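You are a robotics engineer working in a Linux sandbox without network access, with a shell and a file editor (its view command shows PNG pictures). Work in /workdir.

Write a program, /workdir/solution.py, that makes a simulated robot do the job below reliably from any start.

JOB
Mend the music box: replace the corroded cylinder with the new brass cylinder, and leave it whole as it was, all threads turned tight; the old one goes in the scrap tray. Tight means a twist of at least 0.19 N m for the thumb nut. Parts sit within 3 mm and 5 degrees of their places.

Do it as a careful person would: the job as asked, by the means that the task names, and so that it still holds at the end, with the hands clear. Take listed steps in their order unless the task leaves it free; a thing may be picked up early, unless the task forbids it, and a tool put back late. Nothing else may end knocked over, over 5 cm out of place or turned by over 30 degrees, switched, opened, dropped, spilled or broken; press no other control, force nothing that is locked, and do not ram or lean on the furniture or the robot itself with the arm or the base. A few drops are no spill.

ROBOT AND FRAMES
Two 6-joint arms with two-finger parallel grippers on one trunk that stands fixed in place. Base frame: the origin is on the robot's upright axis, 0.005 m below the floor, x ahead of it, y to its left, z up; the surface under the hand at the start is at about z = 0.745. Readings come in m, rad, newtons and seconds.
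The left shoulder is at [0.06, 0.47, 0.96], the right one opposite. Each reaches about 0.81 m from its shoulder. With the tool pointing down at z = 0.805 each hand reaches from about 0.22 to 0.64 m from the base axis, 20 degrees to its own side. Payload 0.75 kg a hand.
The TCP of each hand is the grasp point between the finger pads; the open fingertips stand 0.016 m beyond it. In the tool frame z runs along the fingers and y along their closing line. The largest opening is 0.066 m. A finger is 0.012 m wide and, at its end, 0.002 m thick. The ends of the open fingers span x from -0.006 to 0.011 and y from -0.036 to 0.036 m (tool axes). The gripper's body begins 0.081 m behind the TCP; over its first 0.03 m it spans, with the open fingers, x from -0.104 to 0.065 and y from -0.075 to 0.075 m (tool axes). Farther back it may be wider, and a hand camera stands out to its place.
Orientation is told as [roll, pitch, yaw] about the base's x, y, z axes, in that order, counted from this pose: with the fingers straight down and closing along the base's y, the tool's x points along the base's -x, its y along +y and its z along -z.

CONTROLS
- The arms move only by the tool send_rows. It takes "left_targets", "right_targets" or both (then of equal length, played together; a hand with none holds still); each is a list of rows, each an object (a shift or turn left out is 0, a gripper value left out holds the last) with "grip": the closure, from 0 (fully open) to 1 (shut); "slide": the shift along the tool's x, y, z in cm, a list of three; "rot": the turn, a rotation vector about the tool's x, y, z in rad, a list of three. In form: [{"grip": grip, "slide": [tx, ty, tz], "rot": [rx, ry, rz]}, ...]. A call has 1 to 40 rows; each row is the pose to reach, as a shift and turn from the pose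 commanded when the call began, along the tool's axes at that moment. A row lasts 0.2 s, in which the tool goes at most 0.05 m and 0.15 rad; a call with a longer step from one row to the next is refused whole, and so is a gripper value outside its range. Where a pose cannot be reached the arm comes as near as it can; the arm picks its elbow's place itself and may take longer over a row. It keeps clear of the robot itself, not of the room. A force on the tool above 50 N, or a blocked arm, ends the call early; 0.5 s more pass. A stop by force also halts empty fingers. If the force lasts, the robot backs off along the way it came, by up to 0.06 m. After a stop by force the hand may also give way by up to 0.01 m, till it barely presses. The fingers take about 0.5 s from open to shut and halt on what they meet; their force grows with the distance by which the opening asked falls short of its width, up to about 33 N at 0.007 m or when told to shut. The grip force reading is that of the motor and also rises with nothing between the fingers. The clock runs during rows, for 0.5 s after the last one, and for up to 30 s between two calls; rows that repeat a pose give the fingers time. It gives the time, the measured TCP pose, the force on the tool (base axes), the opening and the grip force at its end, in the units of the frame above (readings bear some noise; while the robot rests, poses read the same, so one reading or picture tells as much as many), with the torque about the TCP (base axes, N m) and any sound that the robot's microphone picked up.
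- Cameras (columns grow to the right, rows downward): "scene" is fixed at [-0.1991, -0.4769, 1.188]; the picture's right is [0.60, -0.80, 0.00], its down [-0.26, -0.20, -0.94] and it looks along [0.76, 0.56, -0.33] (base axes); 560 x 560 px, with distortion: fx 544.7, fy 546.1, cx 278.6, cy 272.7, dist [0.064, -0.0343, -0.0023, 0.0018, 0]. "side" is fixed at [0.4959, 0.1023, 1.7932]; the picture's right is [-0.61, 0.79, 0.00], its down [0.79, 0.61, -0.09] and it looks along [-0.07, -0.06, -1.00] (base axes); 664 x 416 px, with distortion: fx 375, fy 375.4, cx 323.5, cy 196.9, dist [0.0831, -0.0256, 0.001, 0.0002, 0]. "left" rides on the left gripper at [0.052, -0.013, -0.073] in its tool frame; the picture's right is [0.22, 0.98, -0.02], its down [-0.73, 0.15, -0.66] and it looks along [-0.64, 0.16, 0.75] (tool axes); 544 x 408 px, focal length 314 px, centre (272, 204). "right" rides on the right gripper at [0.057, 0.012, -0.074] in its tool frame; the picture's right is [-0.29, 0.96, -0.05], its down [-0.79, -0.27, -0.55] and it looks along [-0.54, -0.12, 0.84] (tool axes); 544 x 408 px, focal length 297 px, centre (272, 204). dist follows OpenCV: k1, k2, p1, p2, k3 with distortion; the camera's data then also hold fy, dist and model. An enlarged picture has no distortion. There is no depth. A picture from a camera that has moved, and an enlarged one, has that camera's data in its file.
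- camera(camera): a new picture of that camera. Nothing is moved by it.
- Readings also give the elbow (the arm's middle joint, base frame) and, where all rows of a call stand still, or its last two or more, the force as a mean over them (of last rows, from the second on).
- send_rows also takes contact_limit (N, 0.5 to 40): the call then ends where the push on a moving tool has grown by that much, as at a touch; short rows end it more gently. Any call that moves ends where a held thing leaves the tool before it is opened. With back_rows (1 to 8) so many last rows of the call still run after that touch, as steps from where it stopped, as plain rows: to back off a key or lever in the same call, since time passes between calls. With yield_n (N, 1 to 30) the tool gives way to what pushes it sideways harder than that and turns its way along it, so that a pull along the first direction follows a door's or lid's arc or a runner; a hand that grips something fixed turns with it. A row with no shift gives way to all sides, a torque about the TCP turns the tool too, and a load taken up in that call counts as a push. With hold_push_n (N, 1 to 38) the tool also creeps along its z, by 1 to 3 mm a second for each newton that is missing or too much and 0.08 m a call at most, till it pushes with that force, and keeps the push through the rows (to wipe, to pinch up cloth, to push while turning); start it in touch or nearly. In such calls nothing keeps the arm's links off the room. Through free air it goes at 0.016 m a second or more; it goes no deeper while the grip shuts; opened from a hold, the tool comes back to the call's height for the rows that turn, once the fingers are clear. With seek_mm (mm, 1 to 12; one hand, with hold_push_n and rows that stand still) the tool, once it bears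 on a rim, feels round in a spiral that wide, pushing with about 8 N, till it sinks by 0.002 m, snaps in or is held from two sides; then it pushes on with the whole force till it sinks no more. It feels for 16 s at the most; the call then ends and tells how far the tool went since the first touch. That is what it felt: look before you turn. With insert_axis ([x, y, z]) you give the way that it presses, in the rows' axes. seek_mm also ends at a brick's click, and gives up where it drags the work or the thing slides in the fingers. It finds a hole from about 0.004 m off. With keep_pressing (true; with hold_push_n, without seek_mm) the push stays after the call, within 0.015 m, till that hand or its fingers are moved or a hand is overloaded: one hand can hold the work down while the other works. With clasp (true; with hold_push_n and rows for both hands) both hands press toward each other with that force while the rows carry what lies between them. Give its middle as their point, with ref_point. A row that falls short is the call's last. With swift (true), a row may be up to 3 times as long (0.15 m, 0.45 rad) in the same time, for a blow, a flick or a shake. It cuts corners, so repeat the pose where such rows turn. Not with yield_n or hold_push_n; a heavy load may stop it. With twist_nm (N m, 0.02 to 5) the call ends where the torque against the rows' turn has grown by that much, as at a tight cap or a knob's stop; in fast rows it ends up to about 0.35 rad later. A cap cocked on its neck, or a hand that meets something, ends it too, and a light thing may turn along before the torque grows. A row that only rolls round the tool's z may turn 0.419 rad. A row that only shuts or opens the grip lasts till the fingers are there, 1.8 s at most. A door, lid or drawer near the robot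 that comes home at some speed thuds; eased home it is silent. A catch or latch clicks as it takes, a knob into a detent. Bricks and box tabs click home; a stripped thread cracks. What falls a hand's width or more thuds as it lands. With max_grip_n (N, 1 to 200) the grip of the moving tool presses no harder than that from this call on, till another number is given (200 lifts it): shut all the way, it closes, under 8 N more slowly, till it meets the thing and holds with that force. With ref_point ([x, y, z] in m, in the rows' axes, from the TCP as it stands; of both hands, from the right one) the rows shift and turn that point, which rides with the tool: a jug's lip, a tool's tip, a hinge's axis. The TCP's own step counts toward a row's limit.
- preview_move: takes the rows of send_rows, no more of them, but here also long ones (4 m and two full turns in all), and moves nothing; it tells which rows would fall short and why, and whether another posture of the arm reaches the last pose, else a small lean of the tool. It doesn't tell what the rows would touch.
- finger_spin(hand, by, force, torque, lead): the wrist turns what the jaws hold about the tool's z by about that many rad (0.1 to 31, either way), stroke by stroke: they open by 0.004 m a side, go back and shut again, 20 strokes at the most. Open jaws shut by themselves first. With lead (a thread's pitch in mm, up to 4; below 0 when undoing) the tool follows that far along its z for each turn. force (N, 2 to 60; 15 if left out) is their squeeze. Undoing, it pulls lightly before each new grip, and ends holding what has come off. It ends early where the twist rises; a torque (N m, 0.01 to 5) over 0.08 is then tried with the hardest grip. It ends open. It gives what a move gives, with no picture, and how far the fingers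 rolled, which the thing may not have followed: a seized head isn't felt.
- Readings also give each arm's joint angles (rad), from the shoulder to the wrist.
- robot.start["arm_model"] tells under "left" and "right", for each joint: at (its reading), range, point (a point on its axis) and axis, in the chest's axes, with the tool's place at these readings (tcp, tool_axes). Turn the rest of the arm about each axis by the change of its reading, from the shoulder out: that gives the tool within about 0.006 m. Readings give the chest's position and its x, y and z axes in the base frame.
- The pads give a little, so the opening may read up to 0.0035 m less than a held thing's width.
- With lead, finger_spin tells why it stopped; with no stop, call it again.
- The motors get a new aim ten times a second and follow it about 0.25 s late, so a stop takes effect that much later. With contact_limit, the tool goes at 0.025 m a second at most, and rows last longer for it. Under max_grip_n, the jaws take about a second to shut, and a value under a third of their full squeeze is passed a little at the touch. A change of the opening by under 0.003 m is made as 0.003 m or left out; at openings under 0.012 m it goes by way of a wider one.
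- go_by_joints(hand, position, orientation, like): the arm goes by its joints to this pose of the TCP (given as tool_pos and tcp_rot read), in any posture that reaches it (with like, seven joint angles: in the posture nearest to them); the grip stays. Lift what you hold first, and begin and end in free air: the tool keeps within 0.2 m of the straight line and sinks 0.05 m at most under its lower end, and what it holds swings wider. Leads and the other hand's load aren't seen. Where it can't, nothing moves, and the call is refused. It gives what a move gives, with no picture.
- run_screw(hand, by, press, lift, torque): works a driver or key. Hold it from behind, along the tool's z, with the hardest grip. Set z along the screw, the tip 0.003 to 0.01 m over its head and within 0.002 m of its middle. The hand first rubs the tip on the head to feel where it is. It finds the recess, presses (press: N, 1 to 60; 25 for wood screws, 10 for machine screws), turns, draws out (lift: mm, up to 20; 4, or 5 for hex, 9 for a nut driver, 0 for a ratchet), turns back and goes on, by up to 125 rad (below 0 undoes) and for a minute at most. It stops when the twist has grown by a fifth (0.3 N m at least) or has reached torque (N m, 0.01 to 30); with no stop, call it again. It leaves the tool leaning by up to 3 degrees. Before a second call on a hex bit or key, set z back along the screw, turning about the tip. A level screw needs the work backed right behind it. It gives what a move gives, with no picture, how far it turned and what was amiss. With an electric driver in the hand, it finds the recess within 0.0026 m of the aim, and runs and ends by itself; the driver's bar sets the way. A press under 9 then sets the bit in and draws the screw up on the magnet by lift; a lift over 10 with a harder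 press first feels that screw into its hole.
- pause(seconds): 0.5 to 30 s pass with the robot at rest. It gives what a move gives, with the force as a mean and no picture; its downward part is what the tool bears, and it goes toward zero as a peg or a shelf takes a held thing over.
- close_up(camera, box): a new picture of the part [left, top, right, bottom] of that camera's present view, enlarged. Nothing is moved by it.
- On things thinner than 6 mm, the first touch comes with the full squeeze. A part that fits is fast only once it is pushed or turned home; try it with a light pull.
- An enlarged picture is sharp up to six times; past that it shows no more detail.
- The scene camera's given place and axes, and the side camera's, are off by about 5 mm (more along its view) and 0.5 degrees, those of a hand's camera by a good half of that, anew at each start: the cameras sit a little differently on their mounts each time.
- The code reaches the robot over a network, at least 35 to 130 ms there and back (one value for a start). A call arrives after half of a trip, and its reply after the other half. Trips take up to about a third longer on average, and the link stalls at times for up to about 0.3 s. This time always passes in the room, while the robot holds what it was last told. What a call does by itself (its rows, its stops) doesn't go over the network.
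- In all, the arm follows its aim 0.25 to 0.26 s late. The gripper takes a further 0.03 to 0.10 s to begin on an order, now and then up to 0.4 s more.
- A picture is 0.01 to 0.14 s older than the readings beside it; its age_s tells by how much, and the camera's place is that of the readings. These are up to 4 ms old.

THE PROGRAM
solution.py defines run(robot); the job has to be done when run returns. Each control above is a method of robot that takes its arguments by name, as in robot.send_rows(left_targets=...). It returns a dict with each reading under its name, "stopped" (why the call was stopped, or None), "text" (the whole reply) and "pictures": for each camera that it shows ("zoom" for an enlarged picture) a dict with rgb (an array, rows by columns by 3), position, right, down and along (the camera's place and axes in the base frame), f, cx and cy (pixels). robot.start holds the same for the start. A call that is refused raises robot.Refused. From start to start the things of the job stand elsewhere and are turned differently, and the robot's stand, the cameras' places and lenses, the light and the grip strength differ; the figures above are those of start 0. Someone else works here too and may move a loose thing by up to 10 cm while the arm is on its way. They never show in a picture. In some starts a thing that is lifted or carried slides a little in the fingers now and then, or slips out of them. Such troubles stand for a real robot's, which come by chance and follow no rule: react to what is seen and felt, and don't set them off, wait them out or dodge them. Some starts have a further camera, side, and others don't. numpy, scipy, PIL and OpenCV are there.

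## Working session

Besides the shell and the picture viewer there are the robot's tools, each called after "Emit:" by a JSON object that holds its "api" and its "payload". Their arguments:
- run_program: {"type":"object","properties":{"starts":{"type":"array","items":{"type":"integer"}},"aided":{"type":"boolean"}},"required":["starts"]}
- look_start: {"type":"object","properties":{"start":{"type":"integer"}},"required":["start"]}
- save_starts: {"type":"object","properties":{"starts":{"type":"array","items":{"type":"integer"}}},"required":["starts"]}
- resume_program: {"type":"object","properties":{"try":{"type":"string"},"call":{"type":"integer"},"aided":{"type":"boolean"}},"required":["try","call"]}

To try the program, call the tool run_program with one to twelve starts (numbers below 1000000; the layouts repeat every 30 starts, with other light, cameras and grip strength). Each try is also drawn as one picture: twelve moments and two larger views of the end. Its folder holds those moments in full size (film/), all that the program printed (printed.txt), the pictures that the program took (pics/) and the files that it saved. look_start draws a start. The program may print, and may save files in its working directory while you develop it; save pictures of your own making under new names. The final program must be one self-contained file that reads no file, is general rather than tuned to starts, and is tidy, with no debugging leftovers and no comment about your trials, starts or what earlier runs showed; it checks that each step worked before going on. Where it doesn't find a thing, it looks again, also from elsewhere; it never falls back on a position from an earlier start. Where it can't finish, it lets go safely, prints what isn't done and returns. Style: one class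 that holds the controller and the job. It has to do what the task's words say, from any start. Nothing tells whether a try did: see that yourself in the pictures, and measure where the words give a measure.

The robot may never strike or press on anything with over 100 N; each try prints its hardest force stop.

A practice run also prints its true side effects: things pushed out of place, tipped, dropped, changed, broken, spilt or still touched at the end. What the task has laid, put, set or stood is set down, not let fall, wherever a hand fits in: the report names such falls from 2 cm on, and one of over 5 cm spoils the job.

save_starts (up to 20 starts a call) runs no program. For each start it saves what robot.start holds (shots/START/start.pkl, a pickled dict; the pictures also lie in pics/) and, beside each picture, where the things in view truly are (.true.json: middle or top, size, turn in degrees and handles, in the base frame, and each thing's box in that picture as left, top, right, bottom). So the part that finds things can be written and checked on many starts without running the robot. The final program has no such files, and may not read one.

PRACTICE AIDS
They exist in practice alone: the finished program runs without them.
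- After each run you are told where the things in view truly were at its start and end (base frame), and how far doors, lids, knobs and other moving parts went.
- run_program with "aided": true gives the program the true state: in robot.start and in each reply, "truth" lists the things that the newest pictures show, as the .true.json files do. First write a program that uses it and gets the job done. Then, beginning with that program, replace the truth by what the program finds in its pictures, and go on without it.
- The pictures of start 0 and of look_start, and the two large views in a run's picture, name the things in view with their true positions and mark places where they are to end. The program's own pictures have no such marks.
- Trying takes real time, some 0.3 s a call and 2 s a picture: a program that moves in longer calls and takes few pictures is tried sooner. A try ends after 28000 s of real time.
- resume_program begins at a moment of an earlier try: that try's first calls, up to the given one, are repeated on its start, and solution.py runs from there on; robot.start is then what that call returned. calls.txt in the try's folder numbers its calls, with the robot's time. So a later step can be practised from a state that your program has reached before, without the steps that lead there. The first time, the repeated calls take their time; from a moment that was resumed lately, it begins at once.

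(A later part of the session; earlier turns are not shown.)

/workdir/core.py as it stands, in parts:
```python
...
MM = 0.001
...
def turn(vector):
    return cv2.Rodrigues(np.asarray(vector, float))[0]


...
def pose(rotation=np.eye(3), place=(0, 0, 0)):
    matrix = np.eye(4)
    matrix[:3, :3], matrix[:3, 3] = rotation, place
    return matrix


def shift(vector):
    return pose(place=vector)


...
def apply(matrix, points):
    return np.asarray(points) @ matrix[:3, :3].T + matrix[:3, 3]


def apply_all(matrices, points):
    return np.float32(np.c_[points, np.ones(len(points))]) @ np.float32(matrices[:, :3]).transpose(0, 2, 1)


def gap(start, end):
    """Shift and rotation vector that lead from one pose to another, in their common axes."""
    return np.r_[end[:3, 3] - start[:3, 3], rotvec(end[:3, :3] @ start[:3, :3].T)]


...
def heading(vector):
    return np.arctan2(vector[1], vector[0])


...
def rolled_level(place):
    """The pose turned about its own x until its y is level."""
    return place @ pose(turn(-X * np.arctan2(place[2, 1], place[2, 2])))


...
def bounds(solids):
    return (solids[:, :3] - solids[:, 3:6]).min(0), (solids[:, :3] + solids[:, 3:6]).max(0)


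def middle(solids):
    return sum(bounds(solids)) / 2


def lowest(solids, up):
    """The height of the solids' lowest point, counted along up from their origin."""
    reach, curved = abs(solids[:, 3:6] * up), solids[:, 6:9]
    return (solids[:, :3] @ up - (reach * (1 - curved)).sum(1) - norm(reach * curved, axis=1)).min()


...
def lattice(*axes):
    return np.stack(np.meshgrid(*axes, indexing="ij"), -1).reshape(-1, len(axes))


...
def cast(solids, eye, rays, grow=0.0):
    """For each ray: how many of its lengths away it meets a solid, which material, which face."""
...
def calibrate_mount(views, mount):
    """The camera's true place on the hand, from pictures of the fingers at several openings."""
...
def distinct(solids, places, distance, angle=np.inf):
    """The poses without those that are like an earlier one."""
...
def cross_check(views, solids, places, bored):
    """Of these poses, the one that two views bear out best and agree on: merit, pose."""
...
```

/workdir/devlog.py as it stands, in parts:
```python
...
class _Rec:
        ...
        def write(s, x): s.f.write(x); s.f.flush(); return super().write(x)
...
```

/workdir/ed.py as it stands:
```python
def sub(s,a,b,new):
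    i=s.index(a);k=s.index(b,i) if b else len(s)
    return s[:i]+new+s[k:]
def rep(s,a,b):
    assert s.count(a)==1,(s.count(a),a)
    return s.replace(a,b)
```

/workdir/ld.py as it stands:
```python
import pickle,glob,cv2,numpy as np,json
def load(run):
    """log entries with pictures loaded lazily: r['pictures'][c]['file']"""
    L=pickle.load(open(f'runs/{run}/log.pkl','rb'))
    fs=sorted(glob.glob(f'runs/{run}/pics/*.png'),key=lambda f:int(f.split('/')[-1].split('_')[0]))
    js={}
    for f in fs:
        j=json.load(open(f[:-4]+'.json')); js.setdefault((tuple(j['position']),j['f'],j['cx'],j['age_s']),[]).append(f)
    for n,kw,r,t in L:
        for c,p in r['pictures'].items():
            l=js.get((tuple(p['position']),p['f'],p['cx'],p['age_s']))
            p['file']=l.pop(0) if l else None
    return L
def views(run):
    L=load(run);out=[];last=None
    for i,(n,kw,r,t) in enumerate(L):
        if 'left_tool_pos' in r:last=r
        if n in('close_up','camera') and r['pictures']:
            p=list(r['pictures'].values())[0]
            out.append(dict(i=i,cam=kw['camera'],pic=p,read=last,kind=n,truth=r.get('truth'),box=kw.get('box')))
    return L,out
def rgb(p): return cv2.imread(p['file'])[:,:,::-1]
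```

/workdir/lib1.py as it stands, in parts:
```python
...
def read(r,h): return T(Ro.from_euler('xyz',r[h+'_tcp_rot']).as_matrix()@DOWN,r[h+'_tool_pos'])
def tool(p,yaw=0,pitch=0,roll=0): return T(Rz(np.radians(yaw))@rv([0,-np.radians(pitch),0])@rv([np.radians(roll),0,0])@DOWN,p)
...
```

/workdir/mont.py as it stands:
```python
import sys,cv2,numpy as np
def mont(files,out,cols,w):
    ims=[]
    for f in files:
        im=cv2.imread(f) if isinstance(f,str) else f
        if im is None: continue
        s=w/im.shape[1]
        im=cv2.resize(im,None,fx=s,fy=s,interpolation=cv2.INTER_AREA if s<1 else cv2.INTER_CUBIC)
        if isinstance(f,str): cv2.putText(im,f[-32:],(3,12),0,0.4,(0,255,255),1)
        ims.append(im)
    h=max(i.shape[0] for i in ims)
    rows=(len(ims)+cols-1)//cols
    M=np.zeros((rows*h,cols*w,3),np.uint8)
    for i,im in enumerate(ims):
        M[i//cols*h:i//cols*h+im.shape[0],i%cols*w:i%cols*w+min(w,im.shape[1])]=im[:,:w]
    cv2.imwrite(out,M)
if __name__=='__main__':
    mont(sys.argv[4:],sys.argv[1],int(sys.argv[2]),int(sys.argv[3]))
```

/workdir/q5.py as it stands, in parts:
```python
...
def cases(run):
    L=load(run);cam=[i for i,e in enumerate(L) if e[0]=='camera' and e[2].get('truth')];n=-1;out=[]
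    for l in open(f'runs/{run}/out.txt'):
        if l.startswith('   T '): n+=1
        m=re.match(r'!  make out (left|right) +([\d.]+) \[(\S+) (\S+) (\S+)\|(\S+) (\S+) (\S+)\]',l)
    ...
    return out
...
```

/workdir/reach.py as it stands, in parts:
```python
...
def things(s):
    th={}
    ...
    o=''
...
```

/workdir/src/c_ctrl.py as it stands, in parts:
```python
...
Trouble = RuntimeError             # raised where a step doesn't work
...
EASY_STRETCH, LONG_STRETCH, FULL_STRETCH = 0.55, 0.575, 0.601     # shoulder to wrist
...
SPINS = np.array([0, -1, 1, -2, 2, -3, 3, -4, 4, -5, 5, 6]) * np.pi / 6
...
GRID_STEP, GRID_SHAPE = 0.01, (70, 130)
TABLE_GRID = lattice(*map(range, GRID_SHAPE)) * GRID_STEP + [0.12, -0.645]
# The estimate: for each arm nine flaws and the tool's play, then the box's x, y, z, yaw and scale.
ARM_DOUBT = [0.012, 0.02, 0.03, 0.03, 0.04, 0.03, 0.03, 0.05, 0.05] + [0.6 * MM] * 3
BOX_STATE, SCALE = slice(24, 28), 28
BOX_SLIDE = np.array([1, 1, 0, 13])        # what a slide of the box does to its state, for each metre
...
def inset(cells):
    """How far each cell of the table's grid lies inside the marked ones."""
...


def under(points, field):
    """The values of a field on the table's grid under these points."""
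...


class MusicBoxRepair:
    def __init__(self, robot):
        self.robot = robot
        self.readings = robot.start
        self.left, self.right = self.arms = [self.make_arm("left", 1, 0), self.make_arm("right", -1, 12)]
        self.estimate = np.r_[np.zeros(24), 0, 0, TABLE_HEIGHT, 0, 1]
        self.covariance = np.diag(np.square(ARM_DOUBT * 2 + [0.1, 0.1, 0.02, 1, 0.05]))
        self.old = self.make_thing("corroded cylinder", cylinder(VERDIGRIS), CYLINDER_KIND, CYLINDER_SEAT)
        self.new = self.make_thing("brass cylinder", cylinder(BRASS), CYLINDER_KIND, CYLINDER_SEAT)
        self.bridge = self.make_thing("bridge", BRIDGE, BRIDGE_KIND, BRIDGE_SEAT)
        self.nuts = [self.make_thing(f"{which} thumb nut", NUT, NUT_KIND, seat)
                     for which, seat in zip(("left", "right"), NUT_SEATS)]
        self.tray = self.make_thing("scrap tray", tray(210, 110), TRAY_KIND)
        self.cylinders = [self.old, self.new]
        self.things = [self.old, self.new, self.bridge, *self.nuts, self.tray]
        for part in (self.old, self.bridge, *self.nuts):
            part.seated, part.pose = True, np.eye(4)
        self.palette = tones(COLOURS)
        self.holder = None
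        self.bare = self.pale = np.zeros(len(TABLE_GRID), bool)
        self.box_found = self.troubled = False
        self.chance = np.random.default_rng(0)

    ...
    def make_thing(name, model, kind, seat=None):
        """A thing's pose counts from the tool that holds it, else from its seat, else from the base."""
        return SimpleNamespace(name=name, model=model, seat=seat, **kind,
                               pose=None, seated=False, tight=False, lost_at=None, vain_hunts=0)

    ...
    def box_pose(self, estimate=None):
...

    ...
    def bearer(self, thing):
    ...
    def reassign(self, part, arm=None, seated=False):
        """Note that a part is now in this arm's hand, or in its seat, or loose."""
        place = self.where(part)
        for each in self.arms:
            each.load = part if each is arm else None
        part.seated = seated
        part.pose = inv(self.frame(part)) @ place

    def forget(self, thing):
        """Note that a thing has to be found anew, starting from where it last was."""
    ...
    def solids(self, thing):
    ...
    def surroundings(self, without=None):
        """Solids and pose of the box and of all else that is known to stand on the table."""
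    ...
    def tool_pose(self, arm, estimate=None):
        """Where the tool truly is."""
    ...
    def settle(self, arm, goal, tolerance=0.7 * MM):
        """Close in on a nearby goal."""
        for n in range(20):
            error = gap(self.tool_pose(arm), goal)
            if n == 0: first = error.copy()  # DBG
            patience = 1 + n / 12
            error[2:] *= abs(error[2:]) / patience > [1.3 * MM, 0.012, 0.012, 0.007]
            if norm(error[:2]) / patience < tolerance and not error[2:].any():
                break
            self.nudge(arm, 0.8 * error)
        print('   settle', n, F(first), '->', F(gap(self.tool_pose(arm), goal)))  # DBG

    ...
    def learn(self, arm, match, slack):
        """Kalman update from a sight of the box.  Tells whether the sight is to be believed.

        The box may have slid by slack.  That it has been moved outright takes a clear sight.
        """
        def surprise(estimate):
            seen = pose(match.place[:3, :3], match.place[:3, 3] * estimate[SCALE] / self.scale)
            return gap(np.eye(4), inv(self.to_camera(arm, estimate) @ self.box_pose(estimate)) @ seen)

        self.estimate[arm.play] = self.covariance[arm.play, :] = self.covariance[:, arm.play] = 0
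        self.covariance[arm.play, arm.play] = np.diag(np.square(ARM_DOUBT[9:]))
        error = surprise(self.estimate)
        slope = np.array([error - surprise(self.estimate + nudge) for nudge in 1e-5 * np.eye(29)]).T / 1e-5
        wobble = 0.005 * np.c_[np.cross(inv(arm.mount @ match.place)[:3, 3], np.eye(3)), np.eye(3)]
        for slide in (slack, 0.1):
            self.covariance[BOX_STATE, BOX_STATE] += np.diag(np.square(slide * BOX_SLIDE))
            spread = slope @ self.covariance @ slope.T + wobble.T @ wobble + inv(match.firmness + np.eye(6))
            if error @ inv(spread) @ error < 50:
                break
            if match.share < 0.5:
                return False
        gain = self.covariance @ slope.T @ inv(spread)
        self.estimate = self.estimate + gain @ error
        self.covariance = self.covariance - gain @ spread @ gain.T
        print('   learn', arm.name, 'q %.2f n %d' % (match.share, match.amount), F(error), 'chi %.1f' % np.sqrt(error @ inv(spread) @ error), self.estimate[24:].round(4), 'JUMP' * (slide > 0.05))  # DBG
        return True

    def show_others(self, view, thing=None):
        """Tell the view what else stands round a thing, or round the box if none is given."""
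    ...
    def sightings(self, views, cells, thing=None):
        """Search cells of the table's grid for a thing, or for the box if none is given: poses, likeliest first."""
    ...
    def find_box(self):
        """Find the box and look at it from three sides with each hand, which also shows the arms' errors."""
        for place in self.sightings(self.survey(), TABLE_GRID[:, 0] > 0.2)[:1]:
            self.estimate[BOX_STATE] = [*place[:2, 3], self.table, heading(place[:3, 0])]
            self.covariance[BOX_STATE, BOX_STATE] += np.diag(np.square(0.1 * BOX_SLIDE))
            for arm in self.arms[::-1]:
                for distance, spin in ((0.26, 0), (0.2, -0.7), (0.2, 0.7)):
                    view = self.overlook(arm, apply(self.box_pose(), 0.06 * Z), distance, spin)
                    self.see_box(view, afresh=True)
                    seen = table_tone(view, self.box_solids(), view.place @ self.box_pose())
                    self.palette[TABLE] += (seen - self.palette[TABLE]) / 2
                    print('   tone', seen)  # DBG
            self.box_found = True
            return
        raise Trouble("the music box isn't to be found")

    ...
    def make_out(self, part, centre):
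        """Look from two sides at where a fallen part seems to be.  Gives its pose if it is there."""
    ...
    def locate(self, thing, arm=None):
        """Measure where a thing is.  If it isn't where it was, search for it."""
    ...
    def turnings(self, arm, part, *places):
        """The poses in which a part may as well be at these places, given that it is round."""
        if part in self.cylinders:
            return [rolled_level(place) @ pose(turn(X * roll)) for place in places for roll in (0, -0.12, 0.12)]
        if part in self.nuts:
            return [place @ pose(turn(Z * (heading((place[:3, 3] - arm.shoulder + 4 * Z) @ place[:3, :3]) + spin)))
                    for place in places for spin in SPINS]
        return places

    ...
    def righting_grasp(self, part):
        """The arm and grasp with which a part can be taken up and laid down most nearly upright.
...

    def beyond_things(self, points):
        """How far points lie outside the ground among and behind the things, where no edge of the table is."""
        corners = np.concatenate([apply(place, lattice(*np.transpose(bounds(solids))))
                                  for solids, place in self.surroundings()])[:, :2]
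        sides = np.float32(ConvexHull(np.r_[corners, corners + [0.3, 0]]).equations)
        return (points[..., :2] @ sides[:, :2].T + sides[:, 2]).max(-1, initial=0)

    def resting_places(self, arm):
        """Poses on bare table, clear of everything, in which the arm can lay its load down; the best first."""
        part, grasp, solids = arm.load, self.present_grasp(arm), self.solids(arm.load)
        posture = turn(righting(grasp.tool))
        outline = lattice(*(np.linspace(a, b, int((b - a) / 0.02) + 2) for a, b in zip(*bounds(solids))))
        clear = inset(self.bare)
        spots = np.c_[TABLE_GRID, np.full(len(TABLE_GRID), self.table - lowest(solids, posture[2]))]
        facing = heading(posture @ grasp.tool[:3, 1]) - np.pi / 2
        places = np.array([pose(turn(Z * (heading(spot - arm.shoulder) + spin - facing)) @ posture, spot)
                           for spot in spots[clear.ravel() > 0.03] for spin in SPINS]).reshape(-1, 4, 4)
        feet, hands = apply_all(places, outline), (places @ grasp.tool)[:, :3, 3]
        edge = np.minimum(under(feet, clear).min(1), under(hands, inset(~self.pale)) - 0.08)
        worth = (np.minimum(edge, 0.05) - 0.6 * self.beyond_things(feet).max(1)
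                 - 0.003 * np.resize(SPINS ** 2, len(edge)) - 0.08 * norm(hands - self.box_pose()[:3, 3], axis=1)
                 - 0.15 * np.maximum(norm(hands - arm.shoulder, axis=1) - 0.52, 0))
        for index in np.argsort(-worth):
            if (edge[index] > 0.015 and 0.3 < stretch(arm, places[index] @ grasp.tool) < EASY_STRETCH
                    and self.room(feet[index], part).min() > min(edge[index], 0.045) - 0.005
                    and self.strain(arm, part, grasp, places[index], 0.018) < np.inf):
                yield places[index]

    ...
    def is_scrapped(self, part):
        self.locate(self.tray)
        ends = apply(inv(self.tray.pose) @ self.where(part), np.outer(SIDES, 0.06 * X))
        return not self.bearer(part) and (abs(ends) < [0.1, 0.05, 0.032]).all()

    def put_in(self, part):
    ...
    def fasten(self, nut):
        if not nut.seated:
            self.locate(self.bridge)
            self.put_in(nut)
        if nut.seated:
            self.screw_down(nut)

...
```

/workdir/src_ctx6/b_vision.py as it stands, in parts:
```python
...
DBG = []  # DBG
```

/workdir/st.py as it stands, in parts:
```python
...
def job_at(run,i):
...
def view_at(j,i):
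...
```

```bash
cd /workdir && export OMP_NUM_THREADS=1 OPENBLAS_NUM_THREADS=1 && cat > q6.py <<'P'
from q5 import *
run='022_start151';seed=int(sys.argv[1])
for a,b,which,w0,p0 in cases(run):
    if a>820: break
    j=job_at(run,a);views=[view_at(j,i) for i in (a,b)];nut=j.nuts[0];j.forget(nut);sol=j.solids(nut);c=np.array([.424,-.103,.808])
    for v in views: j.show_others(v,nut)
    v=views[1];centre=apply(inv(v.place)@inv(v.mount),v.mount[:3,3]+0.18*np.array([-0.36,0,0.93]))
    if norm(centre-c)>0.052: continue
    def err(p): return '%3.0fmm %3.0fdeg'%(1e3*norm(apply(p,middle(sol))-c),np.degrees(np.arccos(np.clip(p[2,2],-1,1)))-133)
    B=j.box_pose();true=B@pose(turn(X*np.radians(133)),[-.037,.027,.078])@shift(-middle(sol));w,p=cross_check(views,sol,[true],True)
    line='%d c%.0f true %.2f %s old %.2f %s'%(a,1e3*norm(centre-c),w,err(p),w0,err(p0));place=p0;rng=np.random.default_rng(seed);t=time.time()
    for spread in (8,8,5,3,0):
        head=sol[1,:3]
        places=[shift(apply(place,head)+rng.normal(0,spread*MM,3))@t@shift(-head) for t in np.concatenate(nut.postures)]
        w,place=cross_check(views,sol,[place,*places],True);line+=' | %.2f %s'%(w,err(place))
    print(line,'%.0fs'%(time.time()-t),flush=True)
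P
(python3 q6.py 0 > /tmp/a.txt &  python3 q6.py 1 > /tmp/b.txt; wait; cat /tmp/a.txt /tmp/b.txt)
```

```text
395 c50 true 0.85   6mm  -9deg old 0.29  59mm -14deg | 0.34  58mm -13deg | 0.30  58mm -13deg | 0.32  58mm -13deg | 0.30  58mm -13deg | 0.31  58mm -13deg 14s
553 c18 true 1.00   7mm  -2deg old 0.67  19mm -22deg | 0.75  19mm -27deg | 0.65  19mm -29deg | 0.93  24mm -76deg | 0.97  24mm -76deg | 0.94  24mm -76deg 13s
680 c25 true 1.23   7mm  -2deg old 0.62  21mm -47deg | 0.61  21mm -46deg | 0.62  20mm -45deg | 0.63  20mm -45deg | 0.71  21mm -44deg | 0.75  21mm -45deg 14s
395 c50 true 0.85   6mm  -9deg old 0.29  59mm -14deg | 0.34  58mm -13deg | 0.30  58mm -13deg | 0.32  58mm -13deg | 0.30  58mm -13deg | 0.31  58mm -13deg 15s
553 c18 true 1.00   7mm  -2deg old 0.67  19mm -22deg | 0.75  19mm -27deg | 0.65  19mm -29deg | 0.69  19mm -29deg | 0.72  20mm -28deg | 0.69  20mm -28deg 13s
680 c25 true 1.23   7mm  -2deg old 0.62  21mm -47deg | 0.64  22mm -45deg | 0.60  21mm -44deg | 0.70  22mm -44deg | 0.67  24mm -41deg | 0.58  26mm -41deg 14s
```

```bash
cd /workdir && export OMP_NUM_THREADS=1 OPENBLAS_NUM_THREADS=1 && cat > q7.py <<'P'
from q5 import *
import io,contextlib
run='022_start151';c=np.array([.424,-.103,.808])
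def heights(j):
    eye, h = np.array([0.45, 0, j.table + 50]), 0
    rays = np.c_[TABLE_GRID, np.full(len(TABLE_GRID), j.table)] - eye
    for solids, place in j.surroundings(): h = np.maximum(h, 50 - 50 * cast(solids, apply(inv(place), eye), rays @ place[:3, :3])[0])
    return h.reshape(GRID_SHAPE)
modes={'dil':lambda h:cv2.dilate(h,None),'mean':lambda h:cv2.blur(h,(3,3)),'med':lambda h:cv2.medianBlur(np.float32(h),3),'dil-20':lambda h:np.maximum(cv2.dilate(h,None)-.02,h)}
for a,b in [(299,303),(553,557),(680,684)]:
  for mode in sys.argv[1:]:
    j=job_at(run,a);b=next(i for i in range(a+1,a+9) if j.L[i][0]=='camera');views=[view_at(j,i) for i in (a,b)];nut=j.nuts[0];j.forget(nut);sol=j.solids(nut)
    j.ground=lambda:j.table+modes[mode](heights(j)).ravel()
    def err(p): return '%.0fmm/%.0f'%(1e3*norm(apply(p,middle(sol))-c),np.degrees(np.arccos(np.clip(p[2,2],-1,1)))-133)
    v=views[1];centre=apply(inv(v.place)@inv(v.mount),v.mount[:3,3]+0.18*np.array([-0.36,0,0.93]));j.look_round=lambda *a:views;nut.vain_hunts=9;buf=io.StringIO()
    with contextlib.redirect_stdout(buf):
        P=distinct(sol,j.sightings(views,norm(TABLE_GRID-nut.lost_at[:2,3],axis=1)<0.12,nut),0.03)[:3] if a==299 else [j.make_out(nut,centre)]
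    print(a,mode,[err(p) for p in P if p is not None],buf.getvalue().split('\n')[-2][:90])
P
(python3 q7.py dil mean > /tmp/a.txt &  python3 q7.py med dil-20 > /tmp/b.txt; wait; cat /tmp/a.txt /tmp/b.txt)
```

```text
299 dil ['101mm/-65', '27mm/45', '59mm/42']    sightings 0.53[ 341. -147.  808.] 0.41[423. -97. 845.] 0.39[418. -85. 823.] 0.37[ 418. 
299 mean ['42mm/-51', '27mm/-7', '166mm/-75']    sightings 0.76[ 423. -144.  797.] 0.66[421. -68. 815.] 0.65[425. -71. 808.] 0.53[418. -
553 dil ['19mm/-22'] !  make out left  0.67 [434.4 -89.1 818.7|-136.7 32.4 94.9]
553 mean ['20mm/-29'] !  make out left  0.64 [435.0 -87.5 815.9|133.0 -46.8 -110.1]
680 dil [] !  make out left  0.51 [416.4 -89.2 811.6|-42.5 47.1 61.0]
680 mean ['21mm/-25'] !  make out left  0.65 [432.2 -87.1 817.8|-134.1 31.7 99.5]
299 med ['15mm/-43', '95mm/-4', '166mm/-75']    sightings 0.36[ 402. -103.  817.] 0.32[411.  -6. 784.] 0.32[547. -22. 742.] 0.30[424. -
299 dil-20 ['23mm/2', '57mm/-122', '76mm/-78']    sightings 0.48[425. -87. 816.] 0.43[419. -86. 811.] 0.42[425. -84. 812.] 0.42[372. -83.
553 med ['20mm/-29'] !  make out left  0.67 [434.9 -87.6 815.9|-133.5 38.4 107.5]
553 dil-20 ['20mm/-29'] !  make out left  0.67 [434.9 -87.6 815.9|-133.5 38.4 107.5]
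680 med ['7mm/-2'] !  make out left  1.28 [435.2 -99.4 817.7|-155.4 6.9 68.8]
680 dil-20 ['30mm/-10'] !  make out left  0.74 [437.2 -67.5 808.7|111.4 70.9 -51.8]
```

```bash
cd /workdir && grep -n -B1 -A22 "Trouble: the left arm can't reach" runs/022_start151/out.txt | grep "TEXT\|in [a-z_]*$" | cut -c1-330 | sed 's/File.*line//' | tr '\n' ' '; echo; python3 - <<'P'
import pickle,numpy as np
L=pickle.load(open('runs/022_start151/log.pkl','rb'))
for i in (407,408,409,410,653,654,655,656):
    r=L[i][2]
    if 'left_tool_pos' in r: print(i,L[i][0],r['left_tool_pos'],r['left_tcp_rot'],r['left_joint angles'])
print(L[0][2]['arm_model']['left']['range'])
P
grep -l "can't reach" runs/0[12]*/out.txt; grep -h "^Trouble" runs/018*/out.txt runs/020*/out.txt runs/022*/out.txt | sed 's/[0-9]//g' | cut -c1-100 | sort | uniq -c
```

```text
243-   TEXT 410 ["left hand out of reach, approached as far as the arm can: row 6 (row 6: the arm would meet the robot's body; short by 0.008 m and 0.0 rad)"] 247-   1741, in achieve 250-   1735, in get_ready 253-   1210, in locate 256-   1167, in make_out 258-   1071, in look_round 261-   1065, in overlook 264-   920, in fly 390-   TEXT 656 ["left hand out of reach, approached as far as the arm can: row 5 (row 5: the arm would meet the robot's body; short by 0.011 m and 0.0 rad)"] 394-   1741, in achieve 397-   1735, in get_ready 400-   1210, in locate 403-   1167, in make_out 405-   1071, in look_round 408-   1065, in overlook 411-   920, in fly 
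407 go_by_joints [0.3278, 0.5185, 1.0548] [-0.007, 0.01, -0.005] [-0.183, -0.279, 0.0, 1.883, 0.003, 1.548, -0.188]
408 send_rows [0.2341, 0.4423, 0.9322] [-0.12, -0.316, -1.637] [-0.157, -0.398, 0.0, 2.45, 0.29, 1.295, -1.922]
409 send_rows [0.214, 0.4257, 0.9032] [-0.002, -0.403, -2.007] [-0.14, -0.377, 0.0, 2.566, 0.358, 1.204, -2.321]
410 send_rows [0.2147, 0.4251, 0.8541] [0.002, -0.412, -2.007] [-0.147, -0.209, 0.0, 2.646, 0.415, 0.981, -2.435]
653 go_by_joints [0.3284, 0.5195, 1.055] [-0.005, 0.012, -0.007] [-0.183, -0.276, 0.0, 1.88, 0.002, 1.552, -0.192]
654 send_rows [0.1974, 0.3892, 0.9092] [0.01, 0.14, -1.506] [0.672, -0.483, 0.0, 2.564, -0.122, 1.15, -0.782]
655 send_rows [0.1934, 0.3848, 0.9032] [0.003, 0.141, -1.564] [0.707, -0.471, 0.0, 2.578, -0.122, 1.127, -0.801]
656 send_rows [0.1934, 0.3845, 0.8671] [0.005, 0.147, -1.567] [0.714, -0.365, 0.0, 2.651, -0.14, 0.953, -0.768]
[[-3.05433, 3.05433], [-1.81514, 1.22173], [0.0, 0.0], [0.03491, 3.10669], [-3.05433, 3.05433], [-1.8326, 2.19911], [-3.05433, 3.05433]]
runs/011_start0/out.txt
runs/011_start1/out.txt
runs/014_start37/out.txt
runs/016_start71/out.txt
runs/018_start104/out.txt
runs/018_start108/out.txt
runs/020_start121/out.txt
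runs/020_start122/out.txt
runs/020_start123/out.txt
runs/020_start124/out.txt
runs/020_start126/out.txt
runs/020_start128/out.txt
runs/020_start129/out.txt
runs/020_start131/out.txt
runs/020_start132/out.txt
runs/020_start135/out.txt
runs/020_start139/out.txt
runs/022_start150/out.txt
runs/022_start151/out.txt
runs/022_start154/out.txt
runs/022_start155/out.txt
runs/022_start156/out.txt
runs/022_start157/out.txt
runs/022_start162/out.txt
runs/022_start163/out.txt
runs/022_start164/out.txt
runs/022_start166/out.txt
runs/022_start167/out.txt
runs/022_start168/out.txt
     53 Trouble: INJECTED slip
      2 Trouble: stopped in row  (left hand): the force on the tool passed its limit at  N (the readings are
      1 Trouble: stopped in row  (left hand): the held thing left the tool; the commanded pose is now the me
      5 Trouble: stopped in row  (right hand): the held thing left the tool; the commanded pose is now the m
      2 Trouble: the bridge doesn't come to rest where it should
      1 Trouble: the bridge has slipped
     12 Trouble: the bridge is out of reach
      2 Trouble: the bridge isn't where it was
     11 Trouble: the corroded cylinder is out of reach
      8 Trouble: the corroded cylinder isn't to be found
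      2 Trouble: the fingers missed the bridge
      1 Trouble: the fingers missed the left thumb nut
      5 Trouble: the left arm can't reach
      2 Trouble: the left thumb nut doesn't go into its seat
      8 Trouble: the left thumb nut isn't to be found
      1 Trouble: the left thumb nut isn't where it was
     14 Trouble: the music box isn't where it was
```

```bash
cd /workdir && grep -n -B9 -A24 "^Trouble: stopped.*force" runs/022_start167/out.txt | grep -v "   T \|\^\^\|^[0-9]*-    [a-z]\|Runtime\|Traceback" | cut -c1-170 | sed 's/File.*line//' | head -60
```

```text
(no output)
```

```bash
cd /workdir && f=$(grep -l "^Trouble: stopped.*force" runs/018*/out.txt runs/02*/out.txt); echo $f; for g in $f; do grep -n -B7 -A24 "^Trouble: stopped.*force" $g | grep -v "   T \|\^\^\|^[0-9]*-    [a-z]\|Runtime\|Traceback" | cut -c1-150 | sed 's/File.*line//' | head -40; done
```

```text
runs/020_start126/out.txt
704-righting bridge 64.6 left a0 w35 spin 90 lean -2.7
705-pick bridge
707-   see bridge q 0.73 n 137 [-0.5 -0.3 0.8|0.2 -0.0 -0.1]
709-   see bridge q 0.52 n 64 [0.2 -5.6 -4.3|2.4 0.1 -0.3]
710-   TEXT 988 ['stops so far: 1, the hardest at 57 N', 'stopped in row 2 (left hand): the force on the tool passed its limit at 57 N (the readings a
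711:Trouble: stopped in row 2 (left hand): the force on the tool passed its limit at 57 N (the readings are from after the stop); the commanded pose i
712-!  @ 989 take_off bridge
714-   1719, in achieve
717-   1644, in take_off
720-   1511, in lay_aside
723-   1405, in pick
726-   946, in settle
729-   932, in nudge
732-   856, in send
735-
--
776-   see bridge q 0.48 n 59 [1.7 -6.1 -1.9|0.2 -0.8 0.8]
777-   TEXT 1024 ['stops so far: 1, the hardest at 57 N']
778-   TEXT 1025 ['stops so far: 1, the hardest at 57 N']
779-   TEXT 1026 ['stops so far: 1, the hardest at 57 N']
780-   TEXT 1027 ['stops so far: 1, the hardest at 57 N']
781-   TEXT 1028 ['stops so far: 2, the hardest at 57 N', 'stopped in row 2 (left hand): the force on the tool passed its limit at 56 N (the readings 
782:Trouble: stopped in row 2 (left hand): the force on the tool passed its limit at 56 N (the readings are from after the stop); the commanded pose i
783-!  @ 1029 take_off bridge
785-   1719, in achieve
788-   1644, in take_off
791-   1511, in lay_aside
794-   1405, in pick
797-   946, in settle
800-   932, in nudge
803-   856, in send
806-
```

```bash
cd /workdir && cat runs/018*/out.txt runs/020*/out.txt runs/022*/out.txt | grep "   settle" | python3 -c "
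import sys,re,numpy as np
R=np.array([[float(x) for x in re.findall(r'-?[\d.]+',l.replace('->',''))] for l in sys.stdin])
n=R[:,0];a=np.linalg.norm(R[:,1:4],axis=1);b=np.linalg.norm(R[:,7:10],axis=1)
print(len(R),np.percentile(n,[50,90,99]),np.percentile(a,[50,90,99,100]),np.percentile(b,[50,90,99,100]))
print(R[(b>3.5)|(a>12)][:,[0,1,2,3,7,8,9]])"
```

```text
2474 [2. 6. 9.] [ 2.12485261  4.06656631  5.74808229 20.75885353] [ 1.00498756  1.54272486  2.05978126 19.02787429]
[[ 19.    0.3   0.7  -5.   -1.8   0.1  -3.3]
 [ 19.    0.8   0.2 -10.9  -3.1   3.  -11.2]
 [ 19.   -9.8   0.  -18.3  -7.5   4.1 -17. ]
 [ 17.   -2.5   4.  -13.6  -0.4  -0.1   0.4]]
```

```bash
cd /workdir && export OMP_NUM_THREADS=1 OPENBLAS_NUM_THREADS=1 && python3 - <<'P'
from ed import *
s=open('src/c_ctrl.py').read()
s=sub(s,'''        for n in range(20):
            error = gap(self.tool_pose(arm), goal)''','''            error[2:] *=''','''        for tries in range(20):
            error, patience = gap(self.tool_pose(arm), goal), 1 + tries / 12
            if tries == 0: first = error.copy()  # DBG
            if tries > 2 and norm(error[:3]) > 8 * MM:
                raise Trouble(f"something is in the way of the {arm.name} hand")
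''')
s=rep(s,"print('   settle', n,","print('   settle', tries,")
s=rep(s,'''            return [rolled_level(place) @ pose(turn(X * roll)) for place in places for roll in (0, -0.12, 0.12)]
''','''            rolls = [0, -0.12, 0.12] + [-0.3, 0.3, -0.45, 0.45] * bool(places[0][2, 3] < self.table + 0.05)
            return [rolled_level(place) @ pose(turn(X * roll)) for roll in rolls for place in places]
''')
s=rep(s,"pose=None, seated=False, tight=False, lost_at=None, vain_hunts=0)","pose=None, seated=False, laid=False, tight=False, lost_at=None, vain_hunts=0)")
s=rep(s,"        part.seated = seated\n","        part.seated, part.laid = seated, arm is None\n")
s=rep(s,"return not self.bearer(part) and (abs(ends) < [0.1, 0.05, 0.032]).all()","return part.laid and (abs(ends) < [0.1, 0.05, 0.032]).all()")
s=rep(s,'''ARM_DOUBT = [0.012, 0.02, 0.03, 0.03, 0.04, 0.03, 0.03, 0.05, 0.05] + [0.6 * MM] * 3
''','''TOOL_PLAY = 0.6 * MM
FIRST_DOUBT = 2 * ([0.012, 0.02, 0.03, 0.03, 0.04, 0.03, 0.03, 0.05, 0.05] + 3 * [TOOL_PLAY]) + [0.1, 0.1, 0.02, 1, 0.05]
''')
s=rep(s,"        self.covariance = np.diag(np.square(ARM_DOUBT * 2 + [0.1, 0.1, 0.02, 1, 0.05]))\n","        self.covariance = np.diag(np.square(FIRST_DOUBT))\n")
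s=rep(s,"np.diag(np.square(ARM_DOUBT[9:]))","TOOL_PLAY ** 2 * np.eye(3)")
s=rep(s,"            self.covariance[BOX_STATE, BOX_STATE] += np.diag(np.square(0.1 * BOX_SLIDE))\n","            self.covariance = np.diag(np.square(FIRST_DOUBT))\n")
s=sub(s,'''        outline = lattice(*(np.linspace(a, b''','''        for index in np.argsort(-worth)''','''        outline = lattice(*(np.linspace(a, b, int((b - a) / 0.02) + 2) for a, b in zip(*bounds(solids))))
        clear = inset(self.bare)
        spots = np.c_[TABLE_GRID, np.full(len(TABLE_GRID), self.table - lowest(solids, posture[2]))]
        spots = spots[(clear.ravel() > 0.03) & (norm(spots - arm.shoulder, axis=1) < EASY_STRETCH + arm.hand_length)]
        facing = heading(posture @ grasp.tool[:3, 1]) - np.pi / 2
        places = np.array([pose(turn(Z * (heading(spot - arm.shoulder) + spin - facing)) @ posture, spot)
                           for spot in spots for spin in SPINS]).reshape(-1, 4, 4)
        feet, hands = apply_all(places, outline), (places @ grasp.tool)[:, :3, 3]
        edge = np.minimum(under(feet, clear).min(1), under(hands, inset(~self.pale)) - 0.08)
        worth = (np.minimum(edge, 0.05) - 0.6 * under(feet, self.beyond_things()).max(1)
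                 - 0.003 * np.resize(SPINS ** 2, len(edge)) - 0.08 * norm(hands - self.box_pose()[:3, 3], axis=1)
                 - 0.15 * np.maximum(norm(hands - arm.shoulder, axis=1) - 0.52, 0))
''')
s=sub(s,'''    def beyond_things(self''','''    def resting_places''','''    def beyond_things(self):
        """How far each cell of the table's grid lies outside the ground among and behind the things."""
        corners = np.concatenate([apply(place, lattice(*np.transpose(bounds(solids))))
                                  for solids, place in self.surroundings()])[:, :2]
        sides = ConvexHull(np.r_[corners, corners + [0.3, 0]]).equations
        return (TABLE_GRID @ sides[:, :2].T + sides[:, 2]).max(1, initial=0)

''')
s=rep(s,'''            self.locate(self.bridge)
            self.put_in(nut)
''','''            self.locate(self.bridge)
            self.put_in(nut if self.bridge.seated else self.bridge)
''')
open('src/c_ctrl.py','w').write(s)
P
./mk.sh devlog.py; (python3 mock.py Trouble,Not 0 1 2 3 4 5 6 7 8 9 > /tmp/a.txt & /usr/bin/time -v python3 mock.py Trouble,Not 10 11 12 13 14 15 16 17 18 19 2>&1 | grep -v "^\s" > /tmp/b.txt; wait; cat /tmp/a.txt /tmp/b.txt)
```

```text
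0 11s 
1 17s 
2 12s 
3 12s 
4 12s 
5 14s 
6 11s 
7 13s 
8 15s 
9 15s 
bash: line 508: /usr/bin/time: No such file or directory
```

```bash
cd /workdir && export OMP_NUM_THREADS=1 OPENBLAS_NUM_THREADS=1 && (python3 mock.py Trouble,Not 10 11 12 13 14 > /tmp/a.txt & python3 mock.py Trouble,Not 15 16 17 18 19 > /tmp/b.txt; wait; cat /tmp/a.txt /tmp/b.txt); python3 - <<'P'
from st import *
import resource,io,contextlib
def rss(t): print(t,resource.getrusage(0).ru_maxrss//1024)
rss('import')
j=job_at('022_start155',700);rss('job')
# 155: cylinder beside the box
for p in (*j.nuts,j.bridge): j.forget(p)
j.old.seated=False;B=j.box_pose();j.old.pose=B@shift([-.033,-.092,.015]);j.readings=j.L[0][2]
j.righting_grasp(j.old);rss('plan')
cams=[i for i,e in enumerate(j.L[:60]) if e[0]=='camera'];vs=[view_at(j,i) for i in cams[:12]];rss('views')
calibrate_mount(vs[:3],j.left.mount);rss('mount')
j.sightings(vs[6:12],TABLE_GRID[:,0]>0.2);rss('box')
j.forget(j.old);j.sightings(vs[6:8],TABLE_GRID[:,0]>0.2,j.old);rss('cyl')
j.sightings(vs[6:8],TABLE_GRID[:,0]>0.2,j.bridge);rss('bridge')
P
```

```text
10 15s 
11 12s 
12 13s 
13 12s 
14 13s 
15 14s 
16 12s 
17 15s 
18 14s 
19 15s 
import 80
job 105
righting corroded cylinder 9.3 right a0 w30 spin 0 lean 0.0
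plan 106
views 151
mount 183
   sightings 3.18[ 399. -182.  741.] 3.12[ 400. -182.  741.] 2.93[ 400. -182.  743.] 2.91[ 399. -182.  743.]
box 183
   sightings 0.37[352. 437. 740.] 0.37[343. 428. 765.] 0.35[349. 433. 754.] 0.34[348. 433. 746.]
cyl 222
   sightings 1.05[403. 444. 737.] 1.01[363. 413. 792.] 0.93[397. 437. 742.] 0.92[401. 441. 735.]
bridge 324
```

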